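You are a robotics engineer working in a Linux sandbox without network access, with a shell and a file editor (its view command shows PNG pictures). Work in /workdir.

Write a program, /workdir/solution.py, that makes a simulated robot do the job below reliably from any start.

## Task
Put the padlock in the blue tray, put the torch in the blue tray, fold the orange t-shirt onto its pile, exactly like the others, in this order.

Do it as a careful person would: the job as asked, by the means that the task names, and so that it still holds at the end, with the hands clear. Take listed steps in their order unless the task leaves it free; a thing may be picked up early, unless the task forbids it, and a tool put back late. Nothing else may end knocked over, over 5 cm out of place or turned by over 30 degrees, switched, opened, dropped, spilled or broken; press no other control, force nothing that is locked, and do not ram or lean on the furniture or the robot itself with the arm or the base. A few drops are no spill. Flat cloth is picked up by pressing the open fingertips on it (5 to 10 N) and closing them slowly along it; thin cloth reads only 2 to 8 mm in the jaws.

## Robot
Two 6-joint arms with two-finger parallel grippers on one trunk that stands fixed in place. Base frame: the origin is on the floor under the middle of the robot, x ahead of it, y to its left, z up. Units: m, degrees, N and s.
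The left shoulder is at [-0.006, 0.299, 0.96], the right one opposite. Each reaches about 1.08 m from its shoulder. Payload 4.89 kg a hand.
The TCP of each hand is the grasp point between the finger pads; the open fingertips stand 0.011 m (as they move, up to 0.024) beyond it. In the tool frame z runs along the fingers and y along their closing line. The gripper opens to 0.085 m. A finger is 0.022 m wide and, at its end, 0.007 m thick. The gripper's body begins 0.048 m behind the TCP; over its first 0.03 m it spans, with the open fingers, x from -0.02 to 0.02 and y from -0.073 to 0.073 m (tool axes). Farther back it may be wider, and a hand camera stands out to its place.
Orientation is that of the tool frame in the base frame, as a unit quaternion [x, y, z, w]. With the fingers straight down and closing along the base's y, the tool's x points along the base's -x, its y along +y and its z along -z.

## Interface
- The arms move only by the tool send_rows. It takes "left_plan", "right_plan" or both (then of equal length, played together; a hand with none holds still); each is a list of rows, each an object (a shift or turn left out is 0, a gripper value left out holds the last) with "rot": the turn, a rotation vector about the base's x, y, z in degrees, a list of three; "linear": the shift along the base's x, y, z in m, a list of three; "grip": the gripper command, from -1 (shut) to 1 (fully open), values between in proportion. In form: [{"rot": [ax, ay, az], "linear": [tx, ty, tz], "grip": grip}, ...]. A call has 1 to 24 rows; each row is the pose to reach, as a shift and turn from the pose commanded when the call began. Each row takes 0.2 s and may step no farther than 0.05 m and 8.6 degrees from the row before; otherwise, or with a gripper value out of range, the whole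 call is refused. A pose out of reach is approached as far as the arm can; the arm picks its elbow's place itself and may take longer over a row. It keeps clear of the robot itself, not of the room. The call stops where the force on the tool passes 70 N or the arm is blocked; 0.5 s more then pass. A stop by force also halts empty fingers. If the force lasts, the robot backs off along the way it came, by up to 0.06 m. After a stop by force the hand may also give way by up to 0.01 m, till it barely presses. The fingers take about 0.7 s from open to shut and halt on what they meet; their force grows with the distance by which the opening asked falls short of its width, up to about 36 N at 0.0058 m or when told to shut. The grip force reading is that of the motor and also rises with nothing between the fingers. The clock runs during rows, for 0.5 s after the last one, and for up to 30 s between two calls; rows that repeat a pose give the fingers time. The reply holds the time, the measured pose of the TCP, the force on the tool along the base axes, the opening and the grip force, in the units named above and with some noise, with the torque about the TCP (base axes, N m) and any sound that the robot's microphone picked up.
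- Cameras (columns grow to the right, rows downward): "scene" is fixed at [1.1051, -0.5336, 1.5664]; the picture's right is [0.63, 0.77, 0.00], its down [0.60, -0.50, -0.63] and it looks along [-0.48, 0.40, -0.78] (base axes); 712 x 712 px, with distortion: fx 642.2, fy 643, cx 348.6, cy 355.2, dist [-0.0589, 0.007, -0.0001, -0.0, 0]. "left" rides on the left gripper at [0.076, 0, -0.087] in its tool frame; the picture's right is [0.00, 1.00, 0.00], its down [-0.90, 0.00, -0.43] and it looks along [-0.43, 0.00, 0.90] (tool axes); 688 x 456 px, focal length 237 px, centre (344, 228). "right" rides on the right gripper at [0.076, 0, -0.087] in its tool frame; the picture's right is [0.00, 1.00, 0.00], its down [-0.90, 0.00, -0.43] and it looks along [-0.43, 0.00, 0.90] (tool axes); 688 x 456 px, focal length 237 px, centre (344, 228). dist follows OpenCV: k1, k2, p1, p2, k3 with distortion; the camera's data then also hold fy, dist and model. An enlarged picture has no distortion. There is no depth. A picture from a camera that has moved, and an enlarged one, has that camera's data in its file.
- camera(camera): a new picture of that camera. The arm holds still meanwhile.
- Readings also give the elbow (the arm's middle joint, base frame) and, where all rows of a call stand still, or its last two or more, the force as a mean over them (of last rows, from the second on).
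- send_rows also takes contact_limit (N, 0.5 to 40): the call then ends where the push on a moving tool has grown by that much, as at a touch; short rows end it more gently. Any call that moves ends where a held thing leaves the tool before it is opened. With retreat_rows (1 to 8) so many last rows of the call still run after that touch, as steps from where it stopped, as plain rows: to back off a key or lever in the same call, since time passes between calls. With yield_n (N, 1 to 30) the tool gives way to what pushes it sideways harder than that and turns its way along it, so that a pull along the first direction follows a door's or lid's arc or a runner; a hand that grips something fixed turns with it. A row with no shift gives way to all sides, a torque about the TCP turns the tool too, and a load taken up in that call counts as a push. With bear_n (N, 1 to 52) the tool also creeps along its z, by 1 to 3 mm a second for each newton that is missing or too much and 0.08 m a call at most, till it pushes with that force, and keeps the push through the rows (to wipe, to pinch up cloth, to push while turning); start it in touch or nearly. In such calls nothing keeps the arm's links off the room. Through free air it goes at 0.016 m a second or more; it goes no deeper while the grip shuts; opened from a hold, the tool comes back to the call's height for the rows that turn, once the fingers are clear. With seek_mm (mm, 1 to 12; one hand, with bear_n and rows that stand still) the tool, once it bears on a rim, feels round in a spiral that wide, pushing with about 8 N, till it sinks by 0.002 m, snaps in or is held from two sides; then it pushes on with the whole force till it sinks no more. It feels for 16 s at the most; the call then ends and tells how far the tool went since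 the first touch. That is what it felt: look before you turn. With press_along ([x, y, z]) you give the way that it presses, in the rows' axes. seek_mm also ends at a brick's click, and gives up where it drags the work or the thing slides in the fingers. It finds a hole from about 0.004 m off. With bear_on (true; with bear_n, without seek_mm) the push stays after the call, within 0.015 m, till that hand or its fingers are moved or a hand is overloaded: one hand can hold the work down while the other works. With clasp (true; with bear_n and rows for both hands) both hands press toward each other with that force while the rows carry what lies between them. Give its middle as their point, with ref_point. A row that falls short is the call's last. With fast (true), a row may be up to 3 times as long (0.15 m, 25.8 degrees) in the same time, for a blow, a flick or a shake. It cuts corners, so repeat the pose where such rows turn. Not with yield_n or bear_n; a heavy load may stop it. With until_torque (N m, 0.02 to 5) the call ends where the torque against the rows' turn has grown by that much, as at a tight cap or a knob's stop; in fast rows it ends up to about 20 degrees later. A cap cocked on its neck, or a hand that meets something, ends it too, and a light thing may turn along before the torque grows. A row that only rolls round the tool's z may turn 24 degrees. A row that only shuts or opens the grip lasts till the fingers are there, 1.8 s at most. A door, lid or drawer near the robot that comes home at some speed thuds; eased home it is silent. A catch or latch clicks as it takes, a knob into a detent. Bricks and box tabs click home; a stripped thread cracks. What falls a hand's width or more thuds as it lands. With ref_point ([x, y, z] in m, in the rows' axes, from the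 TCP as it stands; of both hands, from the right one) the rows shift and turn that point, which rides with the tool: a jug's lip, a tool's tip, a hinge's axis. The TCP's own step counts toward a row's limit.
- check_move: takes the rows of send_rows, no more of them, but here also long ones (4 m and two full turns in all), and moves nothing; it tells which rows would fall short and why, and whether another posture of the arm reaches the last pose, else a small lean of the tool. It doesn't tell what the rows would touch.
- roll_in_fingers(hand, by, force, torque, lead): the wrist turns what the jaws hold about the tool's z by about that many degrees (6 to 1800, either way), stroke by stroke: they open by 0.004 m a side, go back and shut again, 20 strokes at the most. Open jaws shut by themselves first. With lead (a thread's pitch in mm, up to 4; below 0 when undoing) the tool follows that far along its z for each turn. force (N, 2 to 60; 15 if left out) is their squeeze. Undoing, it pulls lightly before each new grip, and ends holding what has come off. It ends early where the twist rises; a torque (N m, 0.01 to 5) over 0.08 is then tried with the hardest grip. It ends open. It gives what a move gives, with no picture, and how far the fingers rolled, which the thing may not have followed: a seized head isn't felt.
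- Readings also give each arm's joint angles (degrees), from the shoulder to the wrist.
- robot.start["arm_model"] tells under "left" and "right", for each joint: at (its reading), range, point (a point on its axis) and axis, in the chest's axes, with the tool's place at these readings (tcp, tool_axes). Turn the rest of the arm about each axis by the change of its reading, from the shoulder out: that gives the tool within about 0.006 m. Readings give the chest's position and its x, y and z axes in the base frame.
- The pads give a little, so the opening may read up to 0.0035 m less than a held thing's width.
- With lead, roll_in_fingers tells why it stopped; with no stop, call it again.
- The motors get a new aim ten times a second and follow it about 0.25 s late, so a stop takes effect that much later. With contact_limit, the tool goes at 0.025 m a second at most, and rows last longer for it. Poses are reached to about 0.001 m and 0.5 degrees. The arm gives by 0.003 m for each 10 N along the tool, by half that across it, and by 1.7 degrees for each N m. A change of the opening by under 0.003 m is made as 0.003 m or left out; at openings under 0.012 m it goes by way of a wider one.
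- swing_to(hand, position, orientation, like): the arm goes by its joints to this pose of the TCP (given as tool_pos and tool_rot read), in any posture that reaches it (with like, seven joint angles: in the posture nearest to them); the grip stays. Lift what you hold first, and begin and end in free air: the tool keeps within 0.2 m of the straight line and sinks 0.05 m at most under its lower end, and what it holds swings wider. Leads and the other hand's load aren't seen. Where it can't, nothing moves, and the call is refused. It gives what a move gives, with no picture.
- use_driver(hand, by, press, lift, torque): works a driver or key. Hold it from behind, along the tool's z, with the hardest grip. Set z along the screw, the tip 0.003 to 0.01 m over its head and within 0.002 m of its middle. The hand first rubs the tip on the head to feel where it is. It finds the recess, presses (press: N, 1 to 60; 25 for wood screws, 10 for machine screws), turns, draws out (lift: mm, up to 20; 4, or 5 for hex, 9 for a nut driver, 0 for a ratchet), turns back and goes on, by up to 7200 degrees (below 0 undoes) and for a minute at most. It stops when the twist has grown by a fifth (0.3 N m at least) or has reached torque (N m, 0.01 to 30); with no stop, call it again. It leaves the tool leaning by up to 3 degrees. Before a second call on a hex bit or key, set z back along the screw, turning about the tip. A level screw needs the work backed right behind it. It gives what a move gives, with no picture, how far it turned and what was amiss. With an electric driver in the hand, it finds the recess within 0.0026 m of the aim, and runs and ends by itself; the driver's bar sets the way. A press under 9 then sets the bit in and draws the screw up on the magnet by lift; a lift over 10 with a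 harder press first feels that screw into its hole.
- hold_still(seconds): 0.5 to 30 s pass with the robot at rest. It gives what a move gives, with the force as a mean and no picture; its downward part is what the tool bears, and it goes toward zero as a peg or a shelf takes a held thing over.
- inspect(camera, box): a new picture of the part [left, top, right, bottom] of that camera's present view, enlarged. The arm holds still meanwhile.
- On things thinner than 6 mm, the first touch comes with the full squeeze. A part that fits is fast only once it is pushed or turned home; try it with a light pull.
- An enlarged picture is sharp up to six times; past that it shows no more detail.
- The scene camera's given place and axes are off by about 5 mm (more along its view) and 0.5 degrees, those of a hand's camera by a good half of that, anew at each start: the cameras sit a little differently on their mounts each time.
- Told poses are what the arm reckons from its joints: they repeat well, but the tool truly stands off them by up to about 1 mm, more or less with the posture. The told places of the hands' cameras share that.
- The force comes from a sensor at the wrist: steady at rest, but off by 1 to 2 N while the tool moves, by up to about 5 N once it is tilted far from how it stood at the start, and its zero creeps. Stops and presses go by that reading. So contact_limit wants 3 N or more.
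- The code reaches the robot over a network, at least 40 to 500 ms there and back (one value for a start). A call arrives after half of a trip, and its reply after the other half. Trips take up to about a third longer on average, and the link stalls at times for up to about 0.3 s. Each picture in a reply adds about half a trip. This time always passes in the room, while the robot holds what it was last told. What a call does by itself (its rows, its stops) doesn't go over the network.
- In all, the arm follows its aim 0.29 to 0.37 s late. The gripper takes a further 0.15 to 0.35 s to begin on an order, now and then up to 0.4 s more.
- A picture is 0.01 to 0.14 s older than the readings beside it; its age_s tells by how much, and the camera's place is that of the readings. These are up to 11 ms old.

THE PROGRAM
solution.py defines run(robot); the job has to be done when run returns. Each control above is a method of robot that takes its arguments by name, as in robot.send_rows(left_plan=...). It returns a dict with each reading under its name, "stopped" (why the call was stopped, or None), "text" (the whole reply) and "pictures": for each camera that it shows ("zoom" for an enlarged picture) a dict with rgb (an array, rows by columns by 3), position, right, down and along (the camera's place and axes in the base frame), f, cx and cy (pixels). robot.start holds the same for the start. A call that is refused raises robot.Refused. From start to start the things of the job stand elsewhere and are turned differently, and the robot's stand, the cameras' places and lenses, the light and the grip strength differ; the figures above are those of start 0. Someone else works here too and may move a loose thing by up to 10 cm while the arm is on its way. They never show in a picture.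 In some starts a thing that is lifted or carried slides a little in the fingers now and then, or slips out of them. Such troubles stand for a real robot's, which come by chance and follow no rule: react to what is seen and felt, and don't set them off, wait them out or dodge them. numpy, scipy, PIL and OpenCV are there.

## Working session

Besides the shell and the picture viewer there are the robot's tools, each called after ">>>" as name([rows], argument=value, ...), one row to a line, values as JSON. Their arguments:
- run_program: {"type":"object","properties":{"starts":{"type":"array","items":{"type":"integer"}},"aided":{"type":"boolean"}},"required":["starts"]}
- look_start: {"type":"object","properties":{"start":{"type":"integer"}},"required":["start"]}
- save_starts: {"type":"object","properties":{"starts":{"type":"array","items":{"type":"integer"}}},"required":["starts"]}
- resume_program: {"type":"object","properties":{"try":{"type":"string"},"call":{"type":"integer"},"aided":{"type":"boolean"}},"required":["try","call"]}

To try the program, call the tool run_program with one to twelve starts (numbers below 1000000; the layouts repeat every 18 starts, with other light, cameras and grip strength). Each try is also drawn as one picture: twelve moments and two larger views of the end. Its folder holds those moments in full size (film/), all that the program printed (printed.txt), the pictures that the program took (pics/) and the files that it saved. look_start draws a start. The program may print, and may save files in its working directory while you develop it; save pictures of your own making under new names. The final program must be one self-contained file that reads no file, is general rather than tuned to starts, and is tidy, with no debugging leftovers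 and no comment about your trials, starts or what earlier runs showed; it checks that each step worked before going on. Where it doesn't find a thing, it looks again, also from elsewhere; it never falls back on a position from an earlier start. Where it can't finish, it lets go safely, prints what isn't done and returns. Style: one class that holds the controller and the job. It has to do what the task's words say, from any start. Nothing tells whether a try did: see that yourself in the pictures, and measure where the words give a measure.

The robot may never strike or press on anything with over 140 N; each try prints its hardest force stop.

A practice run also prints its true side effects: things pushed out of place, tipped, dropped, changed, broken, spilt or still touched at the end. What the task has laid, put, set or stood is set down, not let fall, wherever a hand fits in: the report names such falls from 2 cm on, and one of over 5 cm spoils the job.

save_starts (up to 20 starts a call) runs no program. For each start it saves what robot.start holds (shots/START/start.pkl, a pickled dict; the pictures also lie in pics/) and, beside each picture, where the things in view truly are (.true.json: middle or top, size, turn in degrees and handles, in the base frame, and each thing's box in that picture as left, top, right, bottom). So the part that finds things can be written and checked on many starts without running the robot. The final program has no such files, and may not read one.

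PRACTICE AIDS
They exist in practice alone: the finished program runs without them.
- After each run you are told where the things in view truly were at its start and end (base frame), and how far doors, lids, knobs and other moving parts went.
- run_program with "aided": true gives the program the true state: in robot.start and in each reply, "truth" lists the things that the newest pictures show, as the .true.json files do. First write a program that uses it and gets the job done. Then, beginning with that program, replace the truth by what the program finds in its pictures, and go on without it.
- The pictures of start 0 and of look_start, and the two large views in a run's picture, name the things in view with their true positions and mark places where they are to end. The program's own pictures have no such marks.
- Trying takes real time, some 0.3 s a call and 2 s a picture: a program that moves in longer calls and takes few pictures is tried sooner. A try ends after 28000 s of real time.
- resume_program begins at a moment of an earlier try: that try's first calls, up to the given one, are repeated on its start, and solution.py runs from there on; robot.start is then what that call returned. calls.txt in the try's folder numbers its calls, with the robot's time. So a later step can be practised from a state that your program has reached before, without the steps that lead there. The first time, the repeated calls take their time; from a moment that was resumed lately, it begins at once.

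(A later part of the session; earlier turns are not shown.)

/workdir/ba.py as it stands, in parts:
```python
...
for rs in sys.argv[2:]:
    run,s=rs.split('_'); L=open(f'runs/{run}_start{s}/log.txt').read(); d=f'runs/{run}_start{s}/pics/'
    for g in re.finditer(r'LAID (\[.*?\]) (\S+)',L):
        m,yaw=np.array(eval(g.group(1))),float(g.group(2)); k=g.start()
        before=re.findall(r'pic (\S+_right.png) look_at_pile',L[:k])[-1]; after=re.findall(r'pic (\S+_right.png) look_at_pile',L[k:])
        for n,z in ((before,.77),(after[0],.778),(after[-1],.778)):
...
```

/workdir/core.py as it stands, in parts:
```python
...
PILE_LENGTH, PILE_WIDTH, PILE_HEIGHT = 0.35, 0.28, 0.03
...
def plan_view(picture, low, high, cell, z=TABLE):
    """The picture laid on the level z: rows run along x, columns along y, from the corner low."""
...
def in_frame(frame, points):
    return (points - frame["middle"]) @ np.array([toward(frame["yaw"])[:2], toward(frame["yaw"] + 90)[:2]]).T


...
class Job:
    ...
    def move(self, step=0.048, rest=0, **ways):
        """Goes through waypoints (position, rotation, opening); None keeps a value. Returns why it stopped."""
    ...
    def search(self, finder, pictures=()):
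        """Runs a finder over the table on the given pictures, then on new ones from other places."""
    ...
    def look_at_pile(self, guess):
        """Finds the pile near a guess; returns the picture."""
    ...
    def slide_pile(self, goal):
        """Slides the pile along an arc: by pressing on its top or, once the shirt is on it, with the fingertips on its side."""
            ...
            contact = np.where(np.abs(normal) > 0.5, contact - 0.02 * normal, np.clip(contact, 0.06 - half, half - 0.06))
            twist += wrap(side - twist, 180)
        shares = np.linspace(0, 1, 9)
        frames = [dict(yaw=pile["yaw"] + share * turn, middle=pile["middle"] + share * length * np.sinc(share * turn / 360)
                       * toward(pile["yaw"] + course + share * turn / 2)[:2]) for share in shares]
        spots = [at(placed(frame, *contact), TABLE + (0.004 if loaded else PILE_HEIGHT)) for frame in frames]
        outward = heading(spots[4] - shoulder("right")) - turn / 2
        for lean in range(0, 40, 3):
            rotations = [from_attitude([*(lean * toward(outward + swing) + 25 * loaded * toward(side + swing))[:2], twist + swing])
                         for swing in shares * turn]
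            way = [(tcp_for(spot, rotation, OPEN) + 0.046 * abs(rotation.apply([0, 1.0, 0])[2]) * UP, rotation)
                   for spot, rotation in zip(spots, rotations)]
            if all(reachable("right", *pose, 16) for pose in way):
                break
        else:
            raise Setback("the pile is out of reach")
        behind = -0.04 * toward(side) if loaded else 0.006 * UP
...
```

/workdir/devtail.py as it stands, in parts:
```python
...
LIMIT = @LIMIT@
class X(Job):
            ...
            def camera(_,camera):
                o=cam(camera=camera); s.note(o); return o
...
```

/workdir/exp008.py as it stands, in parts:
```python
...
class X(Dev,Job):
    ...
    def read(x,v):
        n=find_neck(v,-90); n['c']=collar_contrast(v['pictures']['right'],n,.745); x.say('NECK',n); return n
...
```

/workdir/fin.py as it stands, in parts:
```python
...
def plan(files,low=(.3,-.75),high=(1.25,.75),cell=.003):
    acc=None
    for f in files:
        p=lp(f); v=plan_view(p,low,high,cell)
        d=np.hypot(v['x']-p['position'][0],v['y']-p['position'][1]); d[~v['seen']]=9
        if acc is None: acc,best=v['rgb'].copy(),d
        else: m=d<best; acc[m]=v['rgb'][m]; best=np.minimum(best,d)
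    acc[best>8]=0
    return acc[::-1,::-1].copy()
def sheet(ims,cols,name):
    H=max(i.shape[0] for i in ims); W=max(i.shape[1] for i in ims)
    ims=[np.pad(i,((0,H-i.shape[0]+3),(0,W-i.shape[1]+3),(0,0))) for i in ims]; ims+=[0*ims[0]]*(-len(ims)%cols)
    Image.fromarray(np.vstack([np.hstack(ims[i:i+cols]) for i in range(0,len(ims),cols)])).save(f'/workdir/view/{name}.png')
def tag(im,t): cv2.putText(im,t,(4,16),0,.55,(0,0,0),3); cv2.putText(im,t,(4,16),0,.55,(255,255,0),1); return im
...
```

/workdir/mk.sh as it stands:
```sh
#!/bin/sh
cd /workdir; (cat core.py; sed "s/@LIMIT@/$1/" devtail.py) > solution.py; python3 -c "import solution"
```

View /workdir/view/a.png

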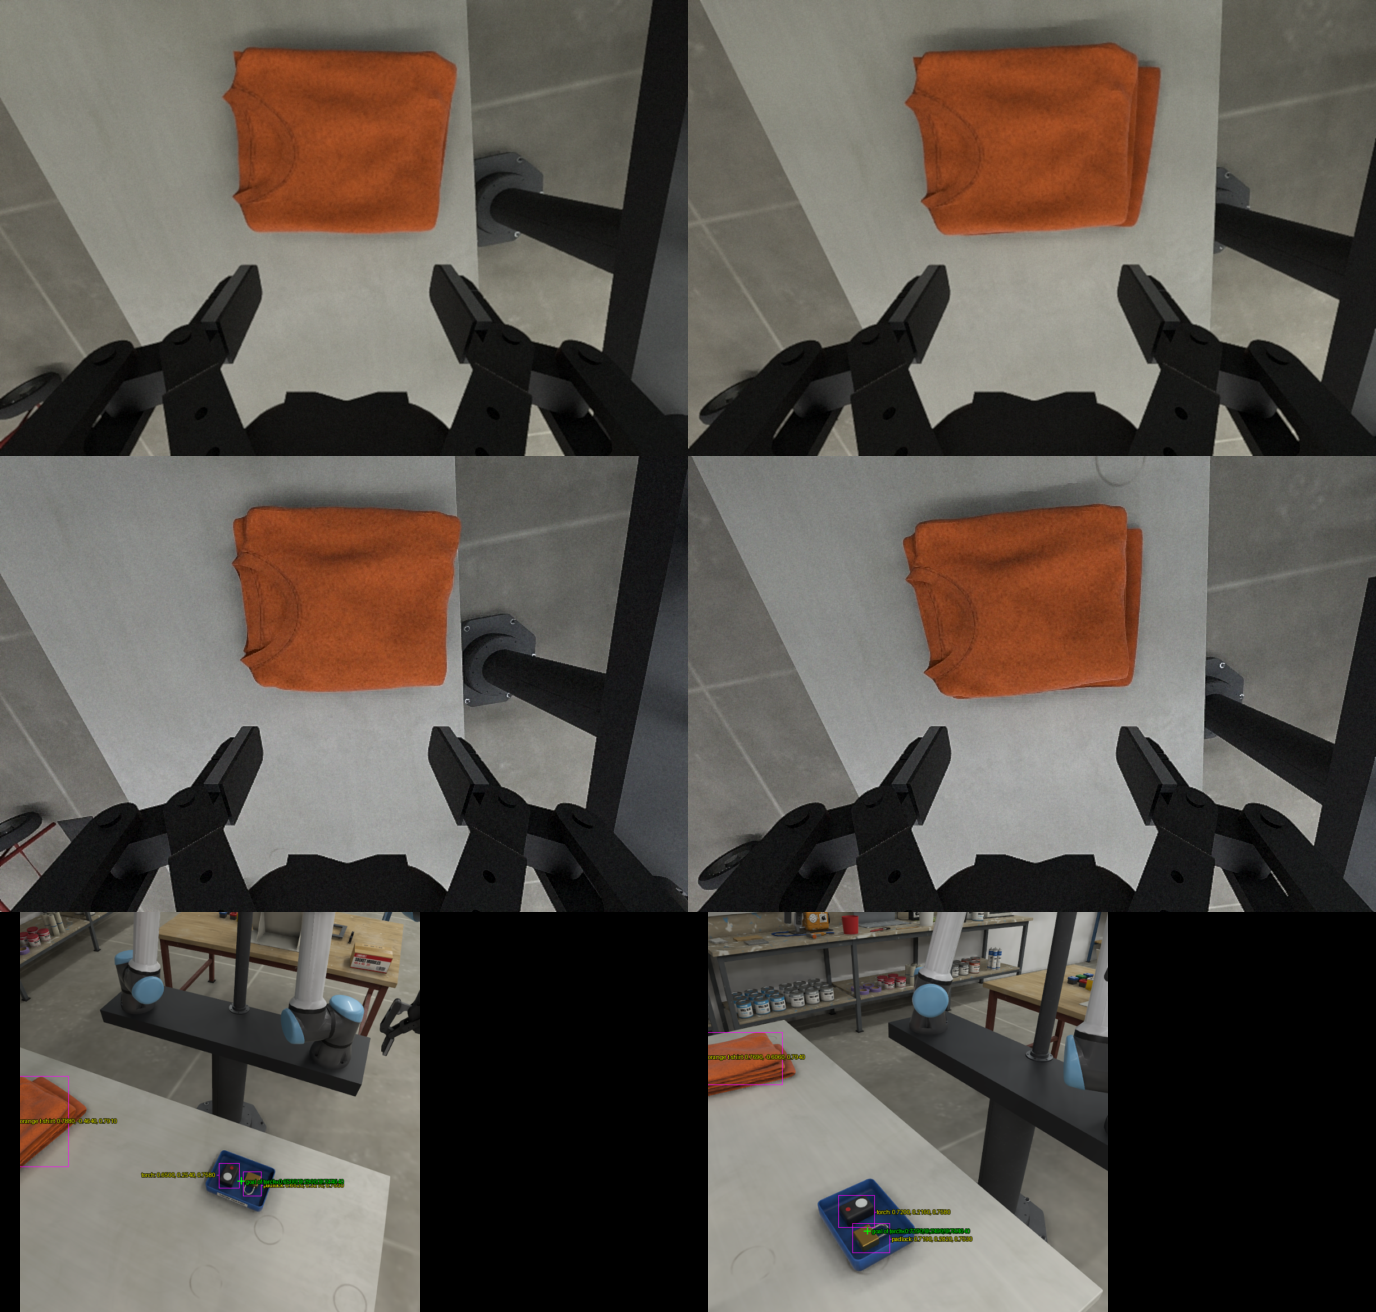

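```bash
cd /workdir; cat > pp.py <<'E'
"""pp.py name run_start...: each look after a loaded push, at table level, with the tool's last place"""
from fin import *
import re
ims=[]
for rs in sys.argv[2:]:
    run,s=rs.split('_'); L=open(f'runs/{run}_start{s}/log.txt').read(); d=f'runs/{run}_start{s}/pics/'
    L=L[L.rindex('ERROR'):].split('\n'); pts=[]
    for l in L:
        m=re.search(r'slide_pile\S+ n=(\d+) \| r (\[.*?\]) F(\[.*?\])',l)
        if m: pts.append((np.array(eval(m.group(2))),eval(m.group(3))))
        m=re.search(r'pic (\S+_right.png) look_at_pile',l)
        if m:
            p=lp(d+m.group(1)); c=p['position'][:2]; v=plan_view(p,c-.28,c+.28,.00125,.752); im=v['rgb'].copy()
            for q,F in pts[:2]: cv2.circle(im,tuple(np.rint((q[:2]-v['low'])/.00125)[::-1].astype(int).tolist()),4,(0,255,0),-1)
            ims.append(tag(im[::-1,::-1].copy(),f'{s} {m.group(1)[:3]} {pts[1][1] if pts else ""}')); pts=[]
sheet(ims,4,sys.argv[1])
E
python3 pp.py a 015_244 015_237 015_242 015_246
```

```text
(no output)
```

View /workdir/view/a.png

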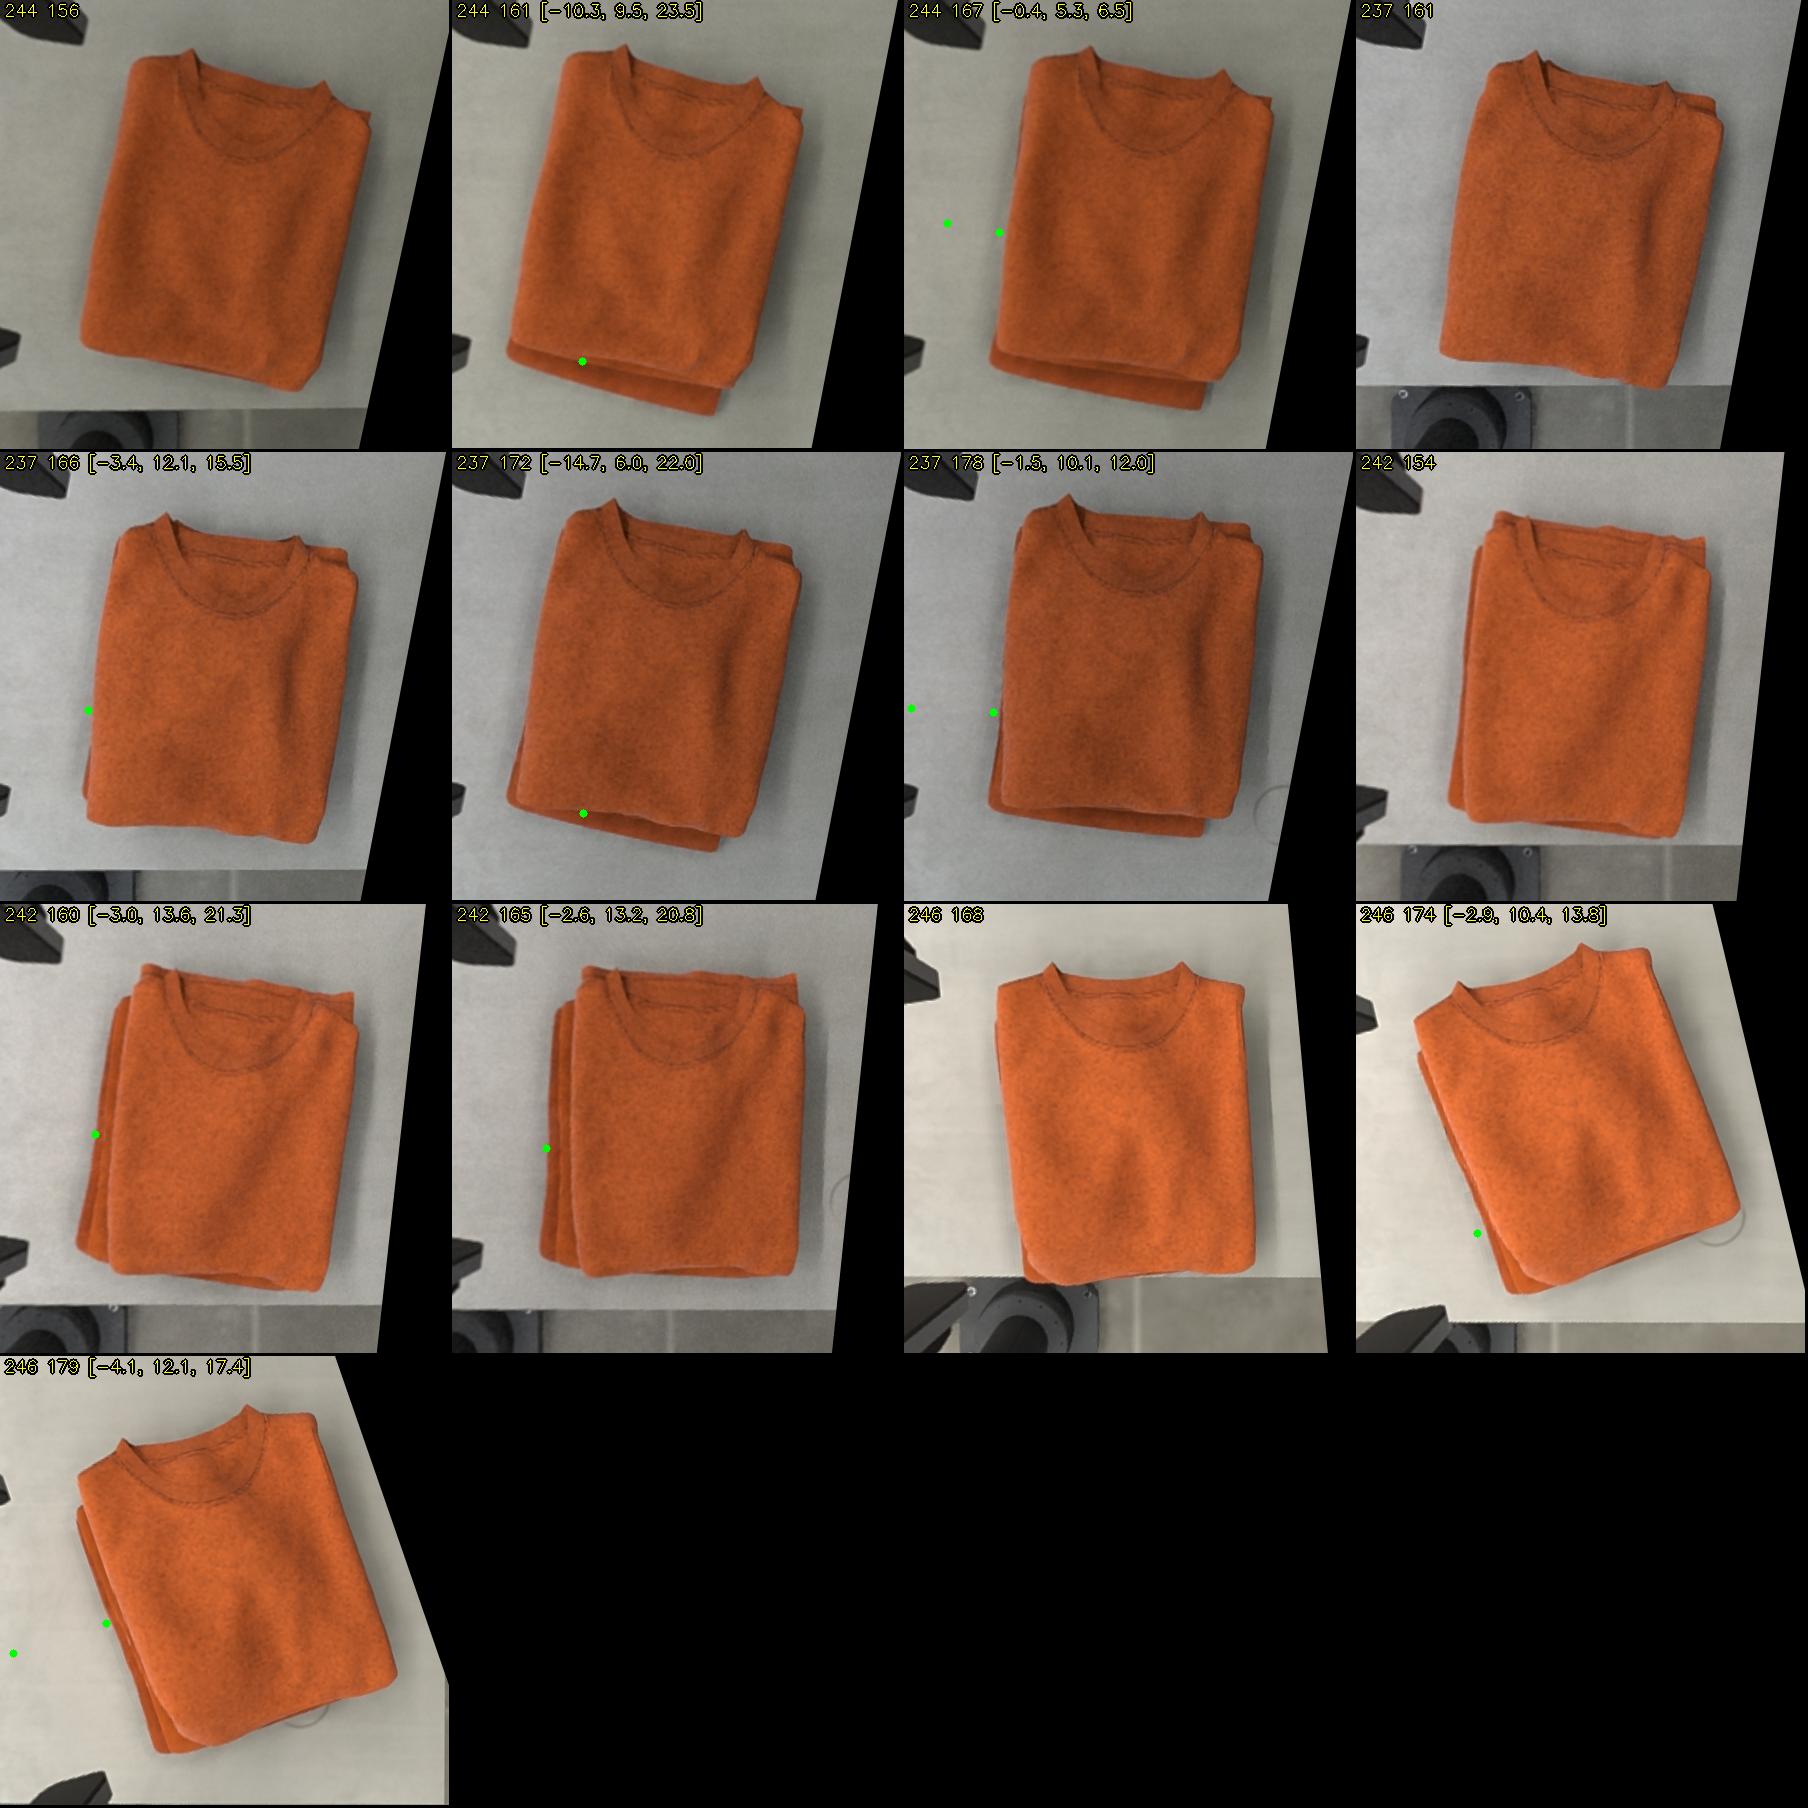

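```bash
cd /workdir; python3 pp.py a 014_220 014_225 014_231; for s in 220 225 231; do sed -n '/^ERROR/,$p' runs/014_start$s/log.txt | grep -A1 slide_pile | grep -v "^--\|look_at" | cut -c1-170; done; grep -n "def slide_pile" -A42 core_014.py
```

```text
[ 2713] t=263.2 slide_pile<move_pile<put_back n=12 | r [0.656, -0.123, 0.754] F[-0.2, -0.7, 0.2] w85.1
[ 2823] t=267.4 slide_pile<move_pile<put_back n=17 | r [0.731, -0.412, 0.754] F[-2.2, 2.8, 1.9] w85.1
[ 2830] t=268.8 slide_pile<move_pile<put_back n=2 | r [0.728, -0.398, 0.845] F[0.3, -0.7, -0.3] w85.1
[ 2840] t=275.1 slide_pile<move_pile<put_back n=11 | r [0.746, -0.4, 0.754] F[0.1, -0.1, 0.6] w85.1
[ 2910] t=277.9 slide_pile<move_pile<put_back n=10 | r [0.79, -0.516, 0.754] F[-1.5, 2.5, 2.7] w85.1
[ 2926] t=279.3 slide_pile<move_pile<put_back n=2 | r [0.785, -0.502, 0.844] F[-1.3, -0.3, 0.2] w85.1
[ 2935] t=285.6 slide_pile<move_pile<put_back n=11 | r [0.849, -0.491, 0.754] F[0.1, -0.6, 0.2] w85.1
[ 2989] t=288.3 slide_pile<move_pile<put_back n=9 | r [0.878, -0.557, 0.755] F[-0.6, 1.0, 0.6] w85.1
[ 2993] t=289.5 slide_pile<move_pile<put_back n=2 | r [0.872, -0.543, 0.844] F[-0.5, -0.3, -1.4] w85.1
[ 2912] t=294.9 slide_pile<move_pile<put_back n=12 | r [0.613, -0.129, 0.768] F[2.5, -2.2, 29.1] w86.9
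[ 2936] t=296.7 slide_pile<move_pile<put_back n=10 | r [0.612, -0.154, 0.767] F[-2.4, -2.6, 7.7] w87.6
     !! ['stopped in row 5 (right hand): the force on the tool passed its limit at 70 N (the readings are from after the stop); the commanded pose is now the measured one
[ 2941] t=298.2 slide_pile<move_pile<put_back n=2 | r [0.608, -0.14, 0.856] F[0.4, -0.1, -0.3] w85.1
[ 2950] t=304.6 slide_pile<move_pile<put_back n=8 | r [0.527, -0.361, 0.754] F[0.3, -0.4, 0.4] w85.1
[ 3010] t=307.6 slide_pile<move_pile<put_back n=10 | r [0.654, -0.432, 0.754] F[-1.4, -0.1, -0.2] w85.1
[ 3016] t=309.2 slide_pile<move_pile<put_back n=2 | r [0.64, -0.436, 0.844] F[-0.3, 0.6, 0.1] w85.1
[ 3027] t=315.3 slide_pile<move_pile<put_back n=11 | r [0.836, -0.13, 0.77] F[0.3, 0.3, 2.8] w85.1
     !! ['stopped in row 11 (right hand): the force on the tool passed its limit at 70 N (the readings are from after the stop); the commanded pose is now the measured on
[ 3085] t=318.4 slide_pile<move_pile<put_back n=10 | r [0.863, -0.209, 0.766] F[-5.6, 13.7, 24.7] w88.0
[ 3099] t=320.0 slide_pile<move_pile<put_back n=2 | r [0.86, -0.201, 0.843] F[0.4, 0.0, -0.2] w85.1
[ 3668] t=315.7 slide_pile<move_pile<put_back n=5 | r [0.742, -0.1, 0.755] F[0.1, 0.5, 0.5] w85.3
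[ 3713] t=318.5 slide_pile<move_pile<put_back n=10 | r [0.776, -0.29, 0.755] F[-0.5, 4.0, 2.6] w85.5
[ 3722] t=319.8 slide_pile<move_pile<put_back n=2 | r [0.776, -0.275, 0.844] F[-0.2, 0.3, 0.2] w85.3
[ 3728] t=324.7 slide_pile<move_pile<put_back n=11 | r [0.79, -0.286, 0.754] F[0.3, 0.0, 0.2] w85.3
[ 3778] t=327.3 slide_pile<move_pile<put_back n=9 | r [0.815, -0.399, 0.755] F[-1.0, 4.3, 3.4] w85.3
[ 3787] t=328.6 slide_pile<move_pile<put_back n=2 | r [0.814, -0.384, 0.844] F[0.3, 0.3, 0.0] w85.3
879:    def slide_pile(self, goal):
880-        """Slides the pile along an arc: by pressing on its top, or by pushing its side once the shirt is on it."""
881-        pile, loaded, turn = self.pile, self.loaded, goal["yaw"] - self.pile["yaw"]
882-        course = heading(goal["middle"] - pile["middle"]) - pile["yaw"] - turn / 2
883-        length = gap(goal["middle"], pile["middle"]) / np.sinc(turn / 360)
884-        turn = np.clip(turn, -125 * length, 125 * length)
885-        slant = wrap(course, 90)
886-        if loaded and abs(slant) > 28:
887-            length *= np.cos(np.radians(slant)) / np.cos(np.radians(28))
888-            course, slant = course - slant + 28 * np.sign(slant), 28 * np.sign(slant)
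889-        contact = -0.045 * np.radians(turn) / length * toward(course + 90)[:2]
890-        twist = heading(at(pile["middle"] + goal["middle"], 0) / 2 - shoulder("right")) - turn / 2
891-        if loaded:
892-            normal, half = toward(course - slant)[:2], np.array([PILE_LENGTH, PILE_WIDTH]) / 2
893-            contact -= toward(course)[:2] * (contact @ normal + half @ np.abs(normal)) / np.cos(np.radians(slant))
894-            contact = np.where(np.abs(normal) > 0.5, contact - 0.011 * normal, np.clip(contact, 0.06 - half, half - 0.06))
895-            twist += wrap(pile["yaw"] + course - slant - twist, 180)
896-        shares = np.linspace(0, 1, 9)
897-        frames = [dict(yaw=pile["yaw"] + share * turn, middle=pile["middle"] + share * length * np.sinc(share * turn / 360)
898-                       * toward(pile["yaw"] + course + share * turn / 2)[:2]) for share in shares]
899-        spots = [at(placed(frame, *contact), TABLE + (0.004 if loaded else PILE_HEIGHT)) for frame in frames]
900-        outward = heading(spots[4] - shoulder("right")) - turn / 2
901-        for lean in range(0, 40, 3):
902-            rotations = [from_attitude([*lean * toward(outward + share * turn)[:2], twist + share * turn]) for share in shares]
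903-            way = [(tcp_for(spot, rotation, OPEN) + 0.046 * abs(rotation.apply([0, 1.0, 0])[2]) * UP, rotation)
904-                   for spot, rotation in zip(spots, rotations)]
905-            if all(reachable("right", *pose, 16) for pose in way):
906-                break
907-        else:
908-            raise Setback("the pile is out of reach")
909-        behind = -0.025 * toward(pile["yaw"] + course - slant) if loaded else 0.006 * UP
910-        self.travel(right=[(way[0][0] + behind + 0.08 * UP, way[0][1], OPEN), (way[0][0] + behind + 0.02 * UP,), (way[0][0] + behind,)])
911-        if loaded:
912-            self.move(0.025, right=way)
913-        else:
914-            self.move(right=way[0], bear_n=10, rest=5)
915-            sunk = (self.position("right") - way[0][0]) * UP
916-            self.move(0.025, right=[(position + sunk, rotation) for position, rotation in way[1:]], bear_n=10)
917-        behind = -0.015 * toward(pile["yaw"] + turn + course - slant) if loaded else 0.01 * UP
918-        here = self.position("right") + behind
919-        self.travel(right=[(here,), held("right", here + 0.09 * UP, self.twist("right"))])
920-        return frames[-1]
921-
```

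View /workdir/view/a.png

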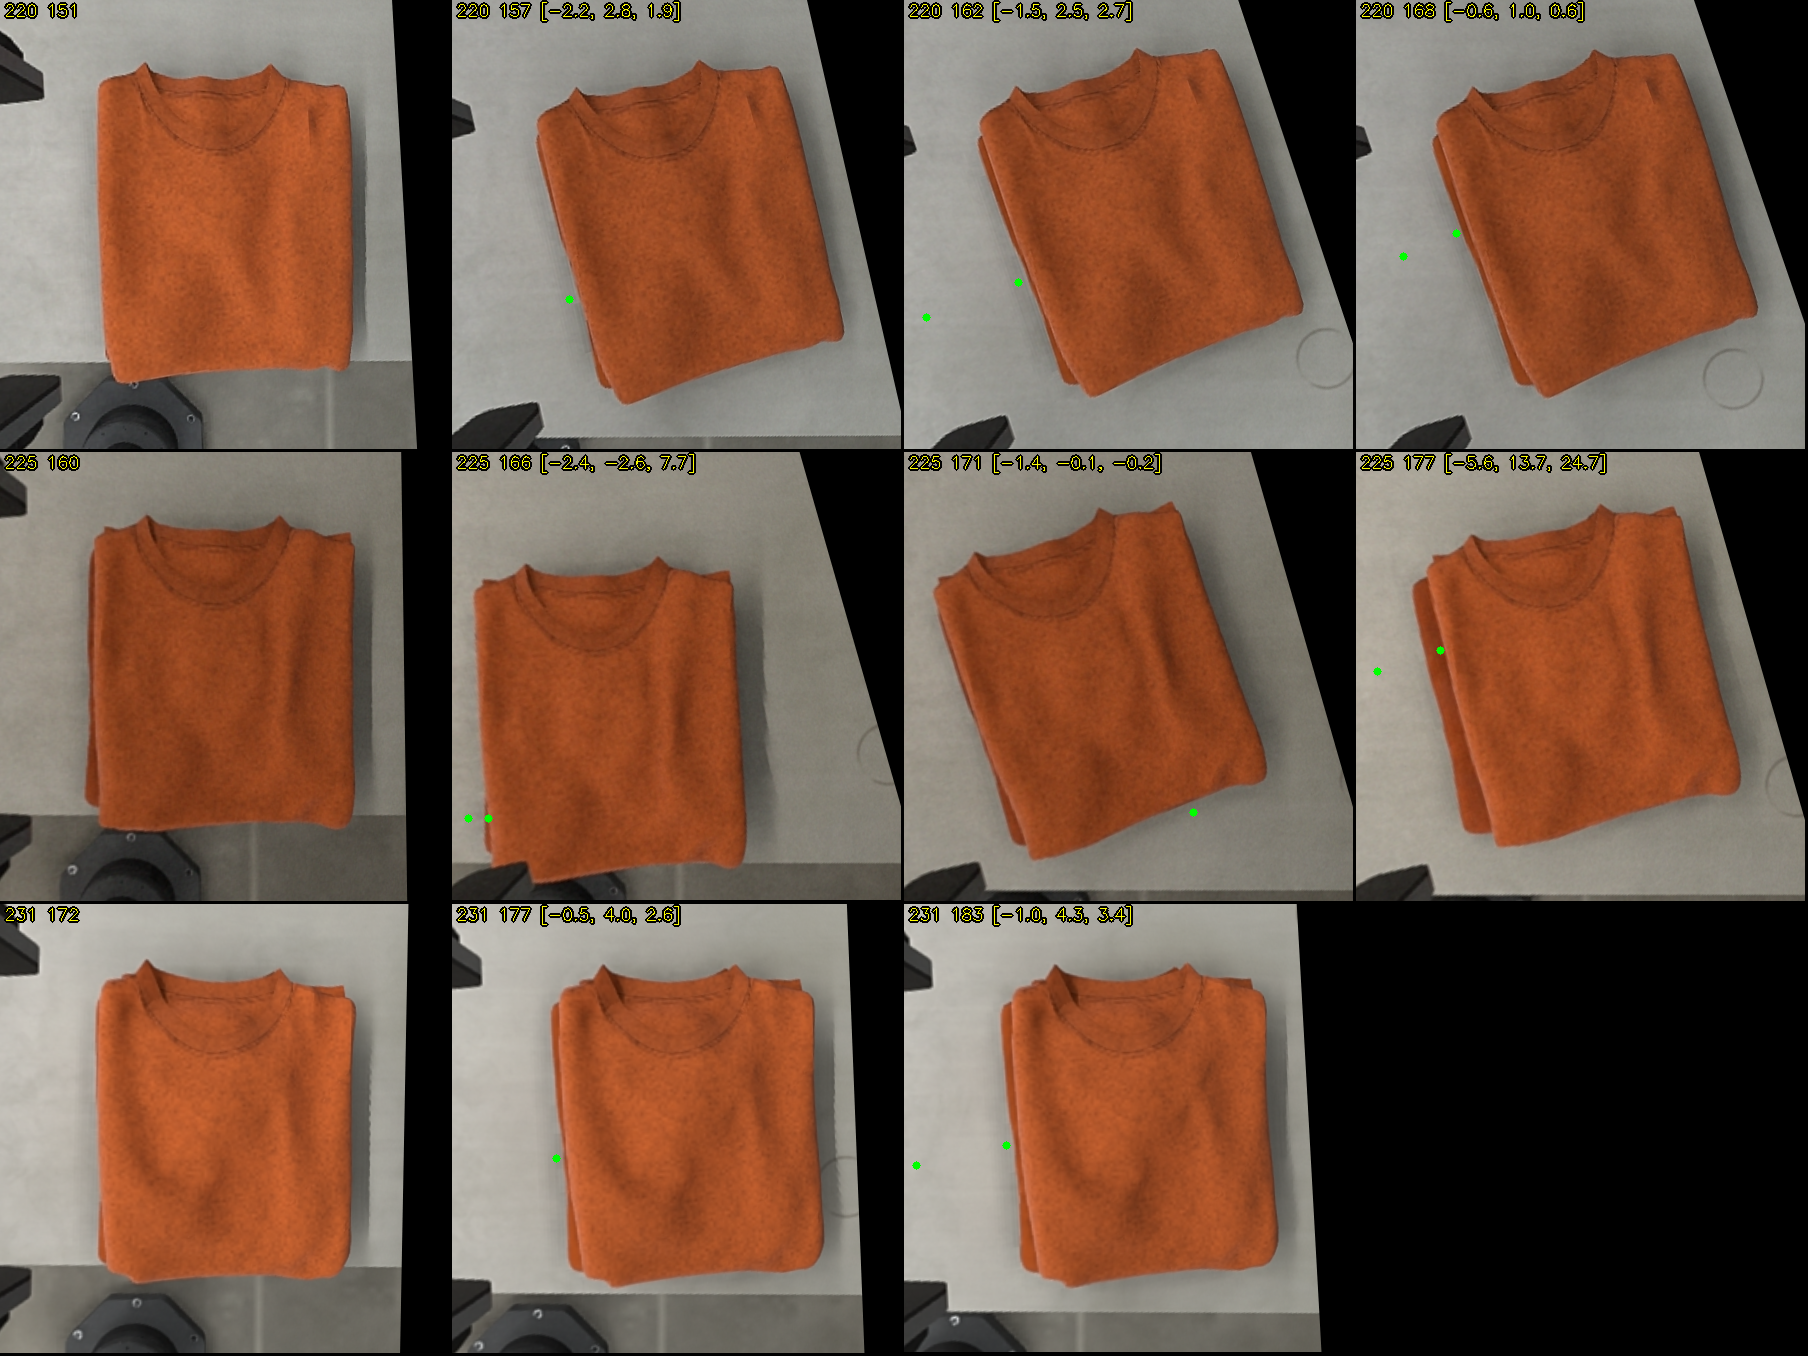

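```bash
cd /workdir; cp core.py core_015.py; sed -n '150,158p' runs/015_start244/calls.txt; grep -n "camera" runs/015_start244/calls.txt | tail -6; wc -l runs/015_start244/calls.txt
cat > xp.py <<'E'
"""xp.py lean height step: builds a push experiment as solution.py"""
import sys
lean,height,step,retreat=sys.argv[1:5]
s=open('core_015.py').read()
s=s.replace('25 * loaded',f'{lean} * loaded').replace('(0.004 if loaded else PILE_HEIGHT)',f'({height} if loaded else PILE_HEIGHT)').replace('            self.move(0.025, right=way)\n',f'            self.move({step}, right=way, rest={retreat})\n')
s+=open('devtail.py').read().replace('@LIMIT@','3000')
s+='''
def truth(x,tag):
    for c in ('right','scene'):
        o=x.robot.camera(camera=c)
        for t in o.get('truth') or []:
            if 't-shirt' in t['name']: print(tag,c,{k:v for k,v in t.items() if k not in ('box','size')})
def run(robot):
    x=X(robot); x.edge=.4475; x.loaded=True
    x.look_at_pile(dict(middle=np.array([.685,-.38]),yaw=-12.5,length=.35,width=.28)); truth(x,0)
    for k,d in enumerate(((0,-.1),(.09,-.02),(0,-.1))):
        x.look_at_pile(x.slide_pile(dict(middle=x.pile['middle']+d,yaw=x.pile['yaw']))); truth(x,k+1)
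'''
open('solution.py','w').write(s)
E
python3 xp.py 0 0.004 0.025 0; python3 -c "import solution"
```

```text
123:123 265.1 s camera
126:126 270.2 s camera
131:131 279.1 s camera
136:136 288.2 s camera
139:139 292.3 s camera
147:147 306.3 s camera
148 runs/015_start244/calls.txt
```

>>> resume_program(try="015_start244", call=123, aided=true)

```text
start 244: the program ran to its end; ended at 294 s after 25 calls; force stops 0; side effects: crew tray was pushed out of place; crew pile was pushed out of place; picture: runs/016_start244/film.png
truly, at the start (base frame, m): padlock middle [0.601, 0.542, 0.749], turned -1.0 degrees; blue tray inside top [0.65, 0.294, 0.744], turned 90.0 degrees; torch middle [0.513, 0.304, 0.754], turned -10.0 degrees; orange t-shirt middle [0.771, -0.095, 0.781], its own corners (two of the hem, then the upper outer ends) [[0.659, -0.007, 0.742], [0.778, -0.078, 0.741], [0.664, -0.138, 0.743], [0.734, 0.003, 0.741]], the middle of its top edge [0.9, -0.153, 0.749], 13% lying open; blue tray middle [0.65, 0.294, 0.757], turned 90.0 degrees
truly, at the end (base frame, m): padlock middle [0.651, 0.618, 0.753], turned -90.0 degrees; blue tray inside top [0.65, 0.587, 0.744], turned 90.0 degrees; torch middle [0.65, 0.551, 0.758], turned -91.0 degrees; orange t-shirt middle [0.766, -0.6, 0.791], its own corners (two of the hem, then the upper outer ends) [[0.932, -0.607, 0.781], [0.911, -0.683, 0.783], [0.793, -0.555, 0.789], [0.811, -0.649, 0.78]], the middle of its top edge [0.936, -0.631, 0.795], 27% lying open; folded orange t-shirt middle [0.777, -0.59, 0.769], turned -100.0 degrees; folded orange t-shirt middle [0.781, -0.593, 0.749], turned -101.0 degrees
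 0, 'foot_top_z': [0.736, 0.762]}
2 right {'name': 'orange t-shirt', 'centre': [0.771, -0.493, 0.791], 'corners': [[0.95, -0.383, 0.792], [0.642, -0.341, 0.798], [0.594, -0.587, 0.797], [0.91, -0.656, 0.793]], 'top_z': 0.815, 'own_corners': [[0.937, -0.499, 0.781], [0.916, -0.576, 0.783], [0.798, -0.449, 0.789], [0.816, -0.542, 0.78]], 'lies_open': 0.27, 'neck': [0.941, -0.524, 0.795]}
2 right {'name': 'folded orange t-shirt', 'centre': [0.781, -0.486, 0.769], 'yaw': -99.0, 'tilt': 0, 'foot_top_z': [0.76, 0.779]}
2 right {'name': 'folded orange t-shirt', 'centre': [0.786, -0.49, 0.749], 'yaw': -101.0, 'tilt': 0, 'foot_top_z': [0.736, 0.762]}
2 scene {'name': 'orange t-shirt', 'centre': [0.771, -0.493, 0.791], 'corners': [[0.95, -0.383, 0.792], [0.642, -0.341, 0.798], [0.594, -0.587, 0.797], [0.91, -0.656, 0.793]], 'top_z': 0.815, 'own_corners': [[0.937, -0.499, 0.781], [0.916, -0.576, 0.783], [0.798, -0.449, 0.789], [0.816, -0.542, 0.78]], 'lies_open': 0.27, 'neck': [0.941, -0.524, 0.795]}
2 scene {'name': 'folded orange t-shirt', 'centre': [0.781, -0.486, 0.769], 'yaw': -99.0, 'tilt': 0, 'foot_top_z': [0.76, 0.779]}
2 scene {'name': 'folded orange t-shirt', 'centre': [0.786, -0.49, 0.749], 'yaw': -101.0, 'tilt': 0, 'foot_top_z': [0.736, 0.762]}
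3 right {'name': 'orange t-shirt', 'centre': [0.766, -0.6, 0.791], 'corners': [[0.946, -0.491, 0.792], [0.638, -0.447, 0.798], [0.588, -0.692, 0.797], [0.904, -0.763, 0.793]], 'top_z': 0.815, 'own_corners': [[0.932, -0.607, 0.781], [0.911, -0.683, 0.783], [0.793, -0.555, 0.789], [0.811, -0.649, 0.78]], 'lies_open': 0.27, 'neck': [0.936, -0.631, 0.795]}
3 right {'name': 'folded orange t-shirt', 'centre': [0.777, -0.59, 0.769], 'yaw': -100.0, 'tilt': 0, 'foot_top_z': [0.76, 0.779]}
3 right {'name': 'folded orange t-shirt', 'centre': [0.781, -0.593, 0.749], 'yaw': -101.0, 'tilt': 0, 'foot_top_z': [0.736, 0.762]}
3 scene {'name': 'orange t-shirt', 'centre': [0.766, -0.6, 0.791], 'corners': [[0.946, -0.491, 0.792], [0.638, -0.447, 0.798], [0.588, -0.692, 0.797], [0.904, -0.763, 0.793]], 'top_z': 0.815, 'own_corners': [[0.932, -0.607, 0.781], [0.911, -0.683, 0.783], [0.793, -0.555, 0.789], [0.811, -0.649, 0.78]], 'lies_open': 0.27, 'neck': [0.936, -0.631, 0.795]}
3 scene {'name': 'folded orange t-shirt', 'centre': [0.777, -0.59, 0.769], 'yaw': -100.0, 'tilt': 0, 'foot_top_z': [0.76, 0.779]}
3 scene {'name': 'folded orange t-shirt', 'centre': [0.781, -0.593, 0.749], 'yaw': -101.0, 'tilt': 0, 'foot_top_z': [0.736, 0.762]}
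```

```bash
cd /workdir; ls runs | tail -3; cat > tr.py <<'E'
"""tr.py folder: shirt's sides and the bottom layer relative to the pile's top layer, per look (mm)"""
import sys,re,numpy as np
sys.path.insert(0,'/workdir')
from core import *
G={}
for l in open(sys.argv[1]+'/printed.txt'):
    m=re.match(r'(\S+) (right|scene) (\{.*\})',l)
    if m:
        t=eval(m.group(3)); G.setdefault(m.group(1),{})['shirt' if t['name'].startswith('orange') else 'top' if t['centre'][2]>.76 else 'bot']=t
for k,g in G.items():
    if 'top' not in g: print(k,list(g)); continue
    f=dict(middle=np.array(g['top']['centre'][:2]),yaw=g['top']['yaw']+90); r=lambda p:(in_frame(f,np.array(p)[...,:2])*1e3).round().astype(int).tolist()
    print(k,f['middle'],f['yaw'],'bot',r(g['bot']['centre']) if 'bot' in g else '',g['bot']['yaw']+90 if 'bot' in g else '','shirt',r(g['shirt']['centre']),r(g['shirt']['corners']),'neck',r(g['shirt']['neck']))
E
python3 tr.py runs/016_start244; grep "slide_pile" runs/016_start244/log.txt | cut -c1-160; head -c 1500 runs/016_start244/printed.txt
```

```text
015_start247
015_start250
016_start244
0 [ 0.691 -0.373] -12.0 bot [3, -5] -14.0 shirt [-9, -6] [[150, 133], [-161, 123], [-168, -127], [154, -143]] neck [164, -7]
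1 [ 0.688 -0.473] -12.0 bot [3, 1] -14.0 shirt [-9, -9] [[148, 131], [-162, 119], [-168, -131], [155, -145]] neck [163, -9]
2 [ 0.781 -0.486] -9.0 bot [6, -3] -11.0 shirt [-9, -8] [[151, 128], [-160, 121], [-169, -129], [154, -148]] neck [164, -13]
3 [ 0.777 -0.59 ] -10.0 bot [4, -2] -11.0 shirt [-9, -12] [[149, 127], [-162, 117], [-168, -133], [155, -148]] neck [164, -13]
[   10] t=269.4 slide_pile n=6 | r [0.697, -0.178, 0.754] F[0.3, -0.7, -0.2] w85.1
[   39] t=272.3 slide_pile n=10 | r [0.69, -0.317, 0.755] F[1.1, 2.0, 1.0] w85.1
[   43] t=273.5 slide_pile n=2 | r [0.696, -0.293, 0.844] F[0.7, -0.6, -0.2] w85.1
[   52] t=278.5 slide_pile n=7 | r [0.452, -0.43, 0.754] F[0.7, -0.2, 0.5] w85.1
[   92] t=281.3 slide_pile n=10 | r [0.583, -0.458, 0.754] F[-2.9, -0.4, 2.2] w85.1
[   96] t=282.5 slide_pile n=2 | r [0.558, -0.453, 0.843] F[0.6, -0.2, -0.7] w85.1
[  105] t=287.5 slide_pile n=6 | r [0.785, -0.296, 0.753] F[0.9, -0.2, -0.4] w85.1
[  148] t=290.3 slide_pile n=10 | r [0.78, -0.436, 0.754] F[0.8, 1.8, -0.4] w85.1
[  153] t=291.5 slide_pile n=2 | r [0.784, -0.411, 0.844] F[0.5, -0.9, -0.4] w85.1
0 right {'name': 'orange t-shirt', 'centre': [0.681, -0.377, 0.791], 'corners': [[0.865, -0.274, 0.792], [0.559, -0.219, 0.798], [0.5, -0.462, 0.797], [0.812, -0.545, 0.794]], 'top_z': 0.815, 'own_corners': [[0.847, -0.389, 0.781], [0.823, -0.465, 0.784], [0.71, -0.333, 0.789], [0.724, -0.427, 0.78]], 'lies_open': 0.27, 'neck': [0.85, -0.414, 0.795]}
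0 right {'name': 'folded orange t-shirt', 'centre': [0.691, -0.373, 0.769], 'yaw': -102.0, 'tilt': 0, 'foot_top_z': [0.76, 0.779]}
0 right {'name': 'folded orange t-shirt', 'centre': [0.693, -0.379, 0.749], 'yaw': -104.0, 'tilt': 0, 'foot_top_z': [0.736, 0.762]}
0 scene {'name': 'orange t-shirt', 'centre': [0.681, -0.377, 0.791], 'corners': [[0.865, -0.274, 0.792], [0.559, -0.219, 0.798], [0.5, -0.462, 0.797], [0.812, -0.545, 0.794]], 'top_z': 0.815, 'own_corners': [[0.847, -0.389, 0.781], [0.823, -0.465, 0.784], [0.71, -0.333, 0.789], [0.724, -0.427, 0.78]], 'lies_open': 0.27, 'neck': [0.85, -0.414, 0.795]}
0 scene {'name': 'folded orange t-shirt', 'centre': [0.691, -0.373, 0.769], 'yaw': -102.0, 'tilt': 0, 'foot_top_z': [0.76, 0.779]}
0 scene {'name': 'folded orange t-shirt', 'centre': [0.693, -0.379, 0.749], 'yaw': -104.0, 'tilt': 0, 'foot_top_z': [0.736, 0.762]}
1 right {'name': 'orange t-shirt', 'centre': [0.677, -0.48, 0.791], 'corners': [[0.86, -0.376, 0.792], [0.554, -0.323, 0.798], [0.496, -0.566, 0.797], [0.809, -0.647, 0.793]], 'top_z': 0.815, 'own_corners': [[0.843, -0.491, 0.781], [0.819, -0.567, 0.783], [0.705, -0.4
```

```bash
cd /workdir; sed -i "s/if 't-shirt' in t\['name'\]: print(tag,c,{k:v for k,v in t.items() if k not in ('box','size')})/if 't-shirt' in t['name']: print(tag,c,{k:v for k,v in t.items() if k in ('name','centre','yaw','corners','neck')})/; s/for c in ('right','scene'):/for c in ('right',):/" xp.py; python3 xp.py 10 0.0015 0.025 0; python3 -c "import solution"; tail -9 solution.py
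```

```text
    for c in ('right',):
        o=x.robot.camera(camera=c)
        for t in o.get('truth') or []:
            if 't-shirt' in t['name']: print(tag,c,{k:v for k,v in t.items() if k in ('name','centre','yaw','corners','neck')})
def run(robot):
    x=X(robot); x.edge=.4475; x.loaded=True
    x.look_at_pile(dict(middle=np.array([.685,-.38]),yaw=-12.5,length=.35,width=.28)); truth(x,0)
    for k,d in enumerate(((0,-.1),(.09,-.02),(0,-.1))):
        x.look_at_pile(x.slide_pile(dict(middle=x.pile['middle']+d,yaw=x.pile['yaw']))); truth(x,k+1)
```

>>> resume_program(try="015_start244", call=123, aided=true)

```text
start 244: the program ran to its end; ended at 295 s after 21 calls; force stops 0; side effects: crew tray was pushed out of place; crew pile was pushed out of place; picture: runs/017_start244/film.png
truly, at the start (base frame, m): padlock middle [0.601, 0.542, 0.749], turned -1.0 degrees; blue tray inside top [0.65, 0.294, 0.744], turned 90.0 degrees; torch middle [0.513, 0.304, 0.754], turned -10.0 degrees; orange t-shirt middle [0.771, -0.095, 0.781], its own corners (two of the hem, then the upper outer ends) [[0.659, -0.007, 0.742], [0.778, -0.078, 0.741], [0.664, -0.138, 0.743], [0.734, 0.003, 0.741]], the middle of its top edge [0.9, -0.153, 0.749], 13% lying open; blue tray middle [0.65, 0.294, 0.757], turned 90.0 degrees
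truly, at the end (base frame, m): padlock middle [0.651, 0.618, 0.753], turned -90.0 degrees; blue tray inside top [0.65, 0.587, 0.744], turned 90.0 degrees; torch middle [0.65, 0.551, 0.758], turned -91.0 degrees; orange t-shirt middle [0.772, -0.61, 0.791], its own corners (two of the hem, then the upper outer ends) [[0.938, -0.617, 0.781], [0.917, -0.693, 0.783], [0.799, -0.566, 0.789], [0.817, -0.66, 0.78]], the middle of its top edge [0.942, -0.641, 0.795], 27% lying open; folded orange t-shirt middle [0.783, -0.602, 0.769], turned -99.0 degrees; folded orange t-shirt middle [0.787, -0.608, 0.749], turned -101.0 degrees
0 right {'name': 'orange t-shirt', 'centre': [0.681, -0.377, 0.791], 'corners': [[0.865, -0.274, 0.792], [0.559, -0.219, 0.798], [0.5, -0.462, 0.797], [0.812, -0.545, 0.794]], 'neck': [0.85, -0.414, 0.795]}
0 right {'name': 'folded orange t-shirt', 'centre': [0.691, -0.373, 0.769], 'yaw': -102.0}
0 right {'name': 'folded orange t-shirt', 'centre': [0.693, -0.379, 0.749], 'yaw': -104.0}
1 right {'name': 'orange t-shirt', 'centre': [0.675, -0.485, 0.791], 'corners': [[0.858, -0.381, 0.792], [0.552, -0.328, 0.798], [0.494, -0.572, 0.797], [0.808, -0.653, 0.793]], 'neck': [0.844, -0.521, 0.795]}
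1 right {'name': 'folded orange t-shirt', 'centre': [0.686, -0.479, 0.769], 'yaw': -101.0}
1 right {'name': 'folded orange t-shirt', 'centre': [0.689, -0.483, 0.749], 'yaw': -104.0}
2 right {'name': 'orange t-shirt', 'centre': [0.779, -0.501, 0.791], 'corners': [[0.957, -0.389, 0.792], [0.649, -0.35, 0.798], [0.602, -0.595, 0.797], [0.919, -0.662, 0.793]], 'neck': [0.949, -0.529, 0.795]}
2 right {'name': 'folded orange t-shirt', 'centre': [0.789, -0.494, 0.769], 'yaw': -99.0}
2 right {'name': 'folded orange t-shirt', 'centre': [0.793, -0.501, 0.749], 'yaw': -101.0}
3 right {'name': 'orange t-shirt', 'centre': [0.772, -0.61, 0.791], 'corners': [[0.952, -0.501, 0.792], [0.644, -0.458, 0.798], [0.595, -0.703, 0.797], [0.911, -0.773, 0.793]], 'neck': [0.942, -0.641, 0.795]}
3 right {'name': 'folded orange t-shirt', 'centre': [0.783, -0.602, 0.769], 'yaw': -99.0}
3 right {'name': 'folded orange t-shirt', 'centre': [0.787, -0.608, 0.749], 'yaw': -101.0}
```

```bash
cd /workdir; d=$(ls -d runs/*_start244 | tail -1); echo $d; python3 tr.py $d; grep "slide_pile" $d/log.txt | cut -c1-160
```

```text
runs/017_start244
0 [ 0.691 -0.373] -12.0 bot [3, -5] -14.0 shirt [-9, -6] [[150, 133], [-161, 123], [-168, -127], [154, -143]] neck [164, -7]
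1 [ 0.686 -0.479] -11.0 bot [4, -3] -14.0 shirt [-10, -8] [[150, 129], [-160, 123], [-171, -128], [153, -148]] neck [163, -11]
2 [ 0.789 -0.494] -9.0 bot [5, -6] -11.0 shirt [-9, -8] [[150, 130], [-161, 120], [-169, -129], [155, -146]] neck [164, -10]
3 [ 0.783 -0.602] -9.0 bot [5, -5] -11.0 shirt [-10, -10] [[151, 126], [-160, 120], [-170, -129], [153, -149]] neck [163, -14]
[    6] t=268.9 slide_pile n=5 | r [0.696, -0.186, 0.754] F[0.4, -0.2, 0.2] w85.1
[   59] t=271.8 slide_pile n=10 | r [0.688, -0.325, 0.754] F[0.2, 1.9, 0.3] w85.1
[   66] t=273.0 slide_pile n=2 | r [0.693, -0.302, 0.842] F[0.7, -0.6, -0.3] w85.1
[   76] t=277.4 slide_pile n=7 | r [0.459, -0.439, 0.754] F[0.2, -0.4, -0.1] w85.1
[  114] t=280.3 slide_pile n=10 | r [0.589, -0.467, 0.753] F[-2.7, -0.1, 0.1] w85.1
[  120] t=281.5 slide_pile n=2 | r [0.564, -0.462, 0.843] F[0.1, -0.3, -0.4] w85.1
[  129] t=287.1 slide_pile n=11 | r [0.794, -0.31, 0.754] F[-0.2, -0.2, 0.3] w85.1
[  164] t=290.0 slide_pile n=10 | r [0.787, -0.45, 0.753] F[0.9, 2.0, 0.2] w85.1
[  167] t=291.4 slide_pile n=2 | r [0.79, -0.425, 0.844] F[0.2, -0.4, 0.0] w85.1
```

```bash
cd /workdir; python3 xp.py 12 0.0015 0.012 1; sed -i "s/if 't-shirt' in t\['name'\]: print(tag,c,{k:v for k,v in t.items() if k in ('name','centre','yaw','corners','neck')})/if 't-shirt' in t['name']: print(tag,c,{k:v for k,v in t.items() if k in ('name','centre','yaw','corners','neck')},file=open('tr.txt','a'))/" solution.py xp.py; sed -i "s#open(sys.argv\[1\]+'/printed.txt')#open(sys.argv[1]+'/tr.txt')#" tr.py; python3 -c "import solution"
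```

```text
(no output)
```

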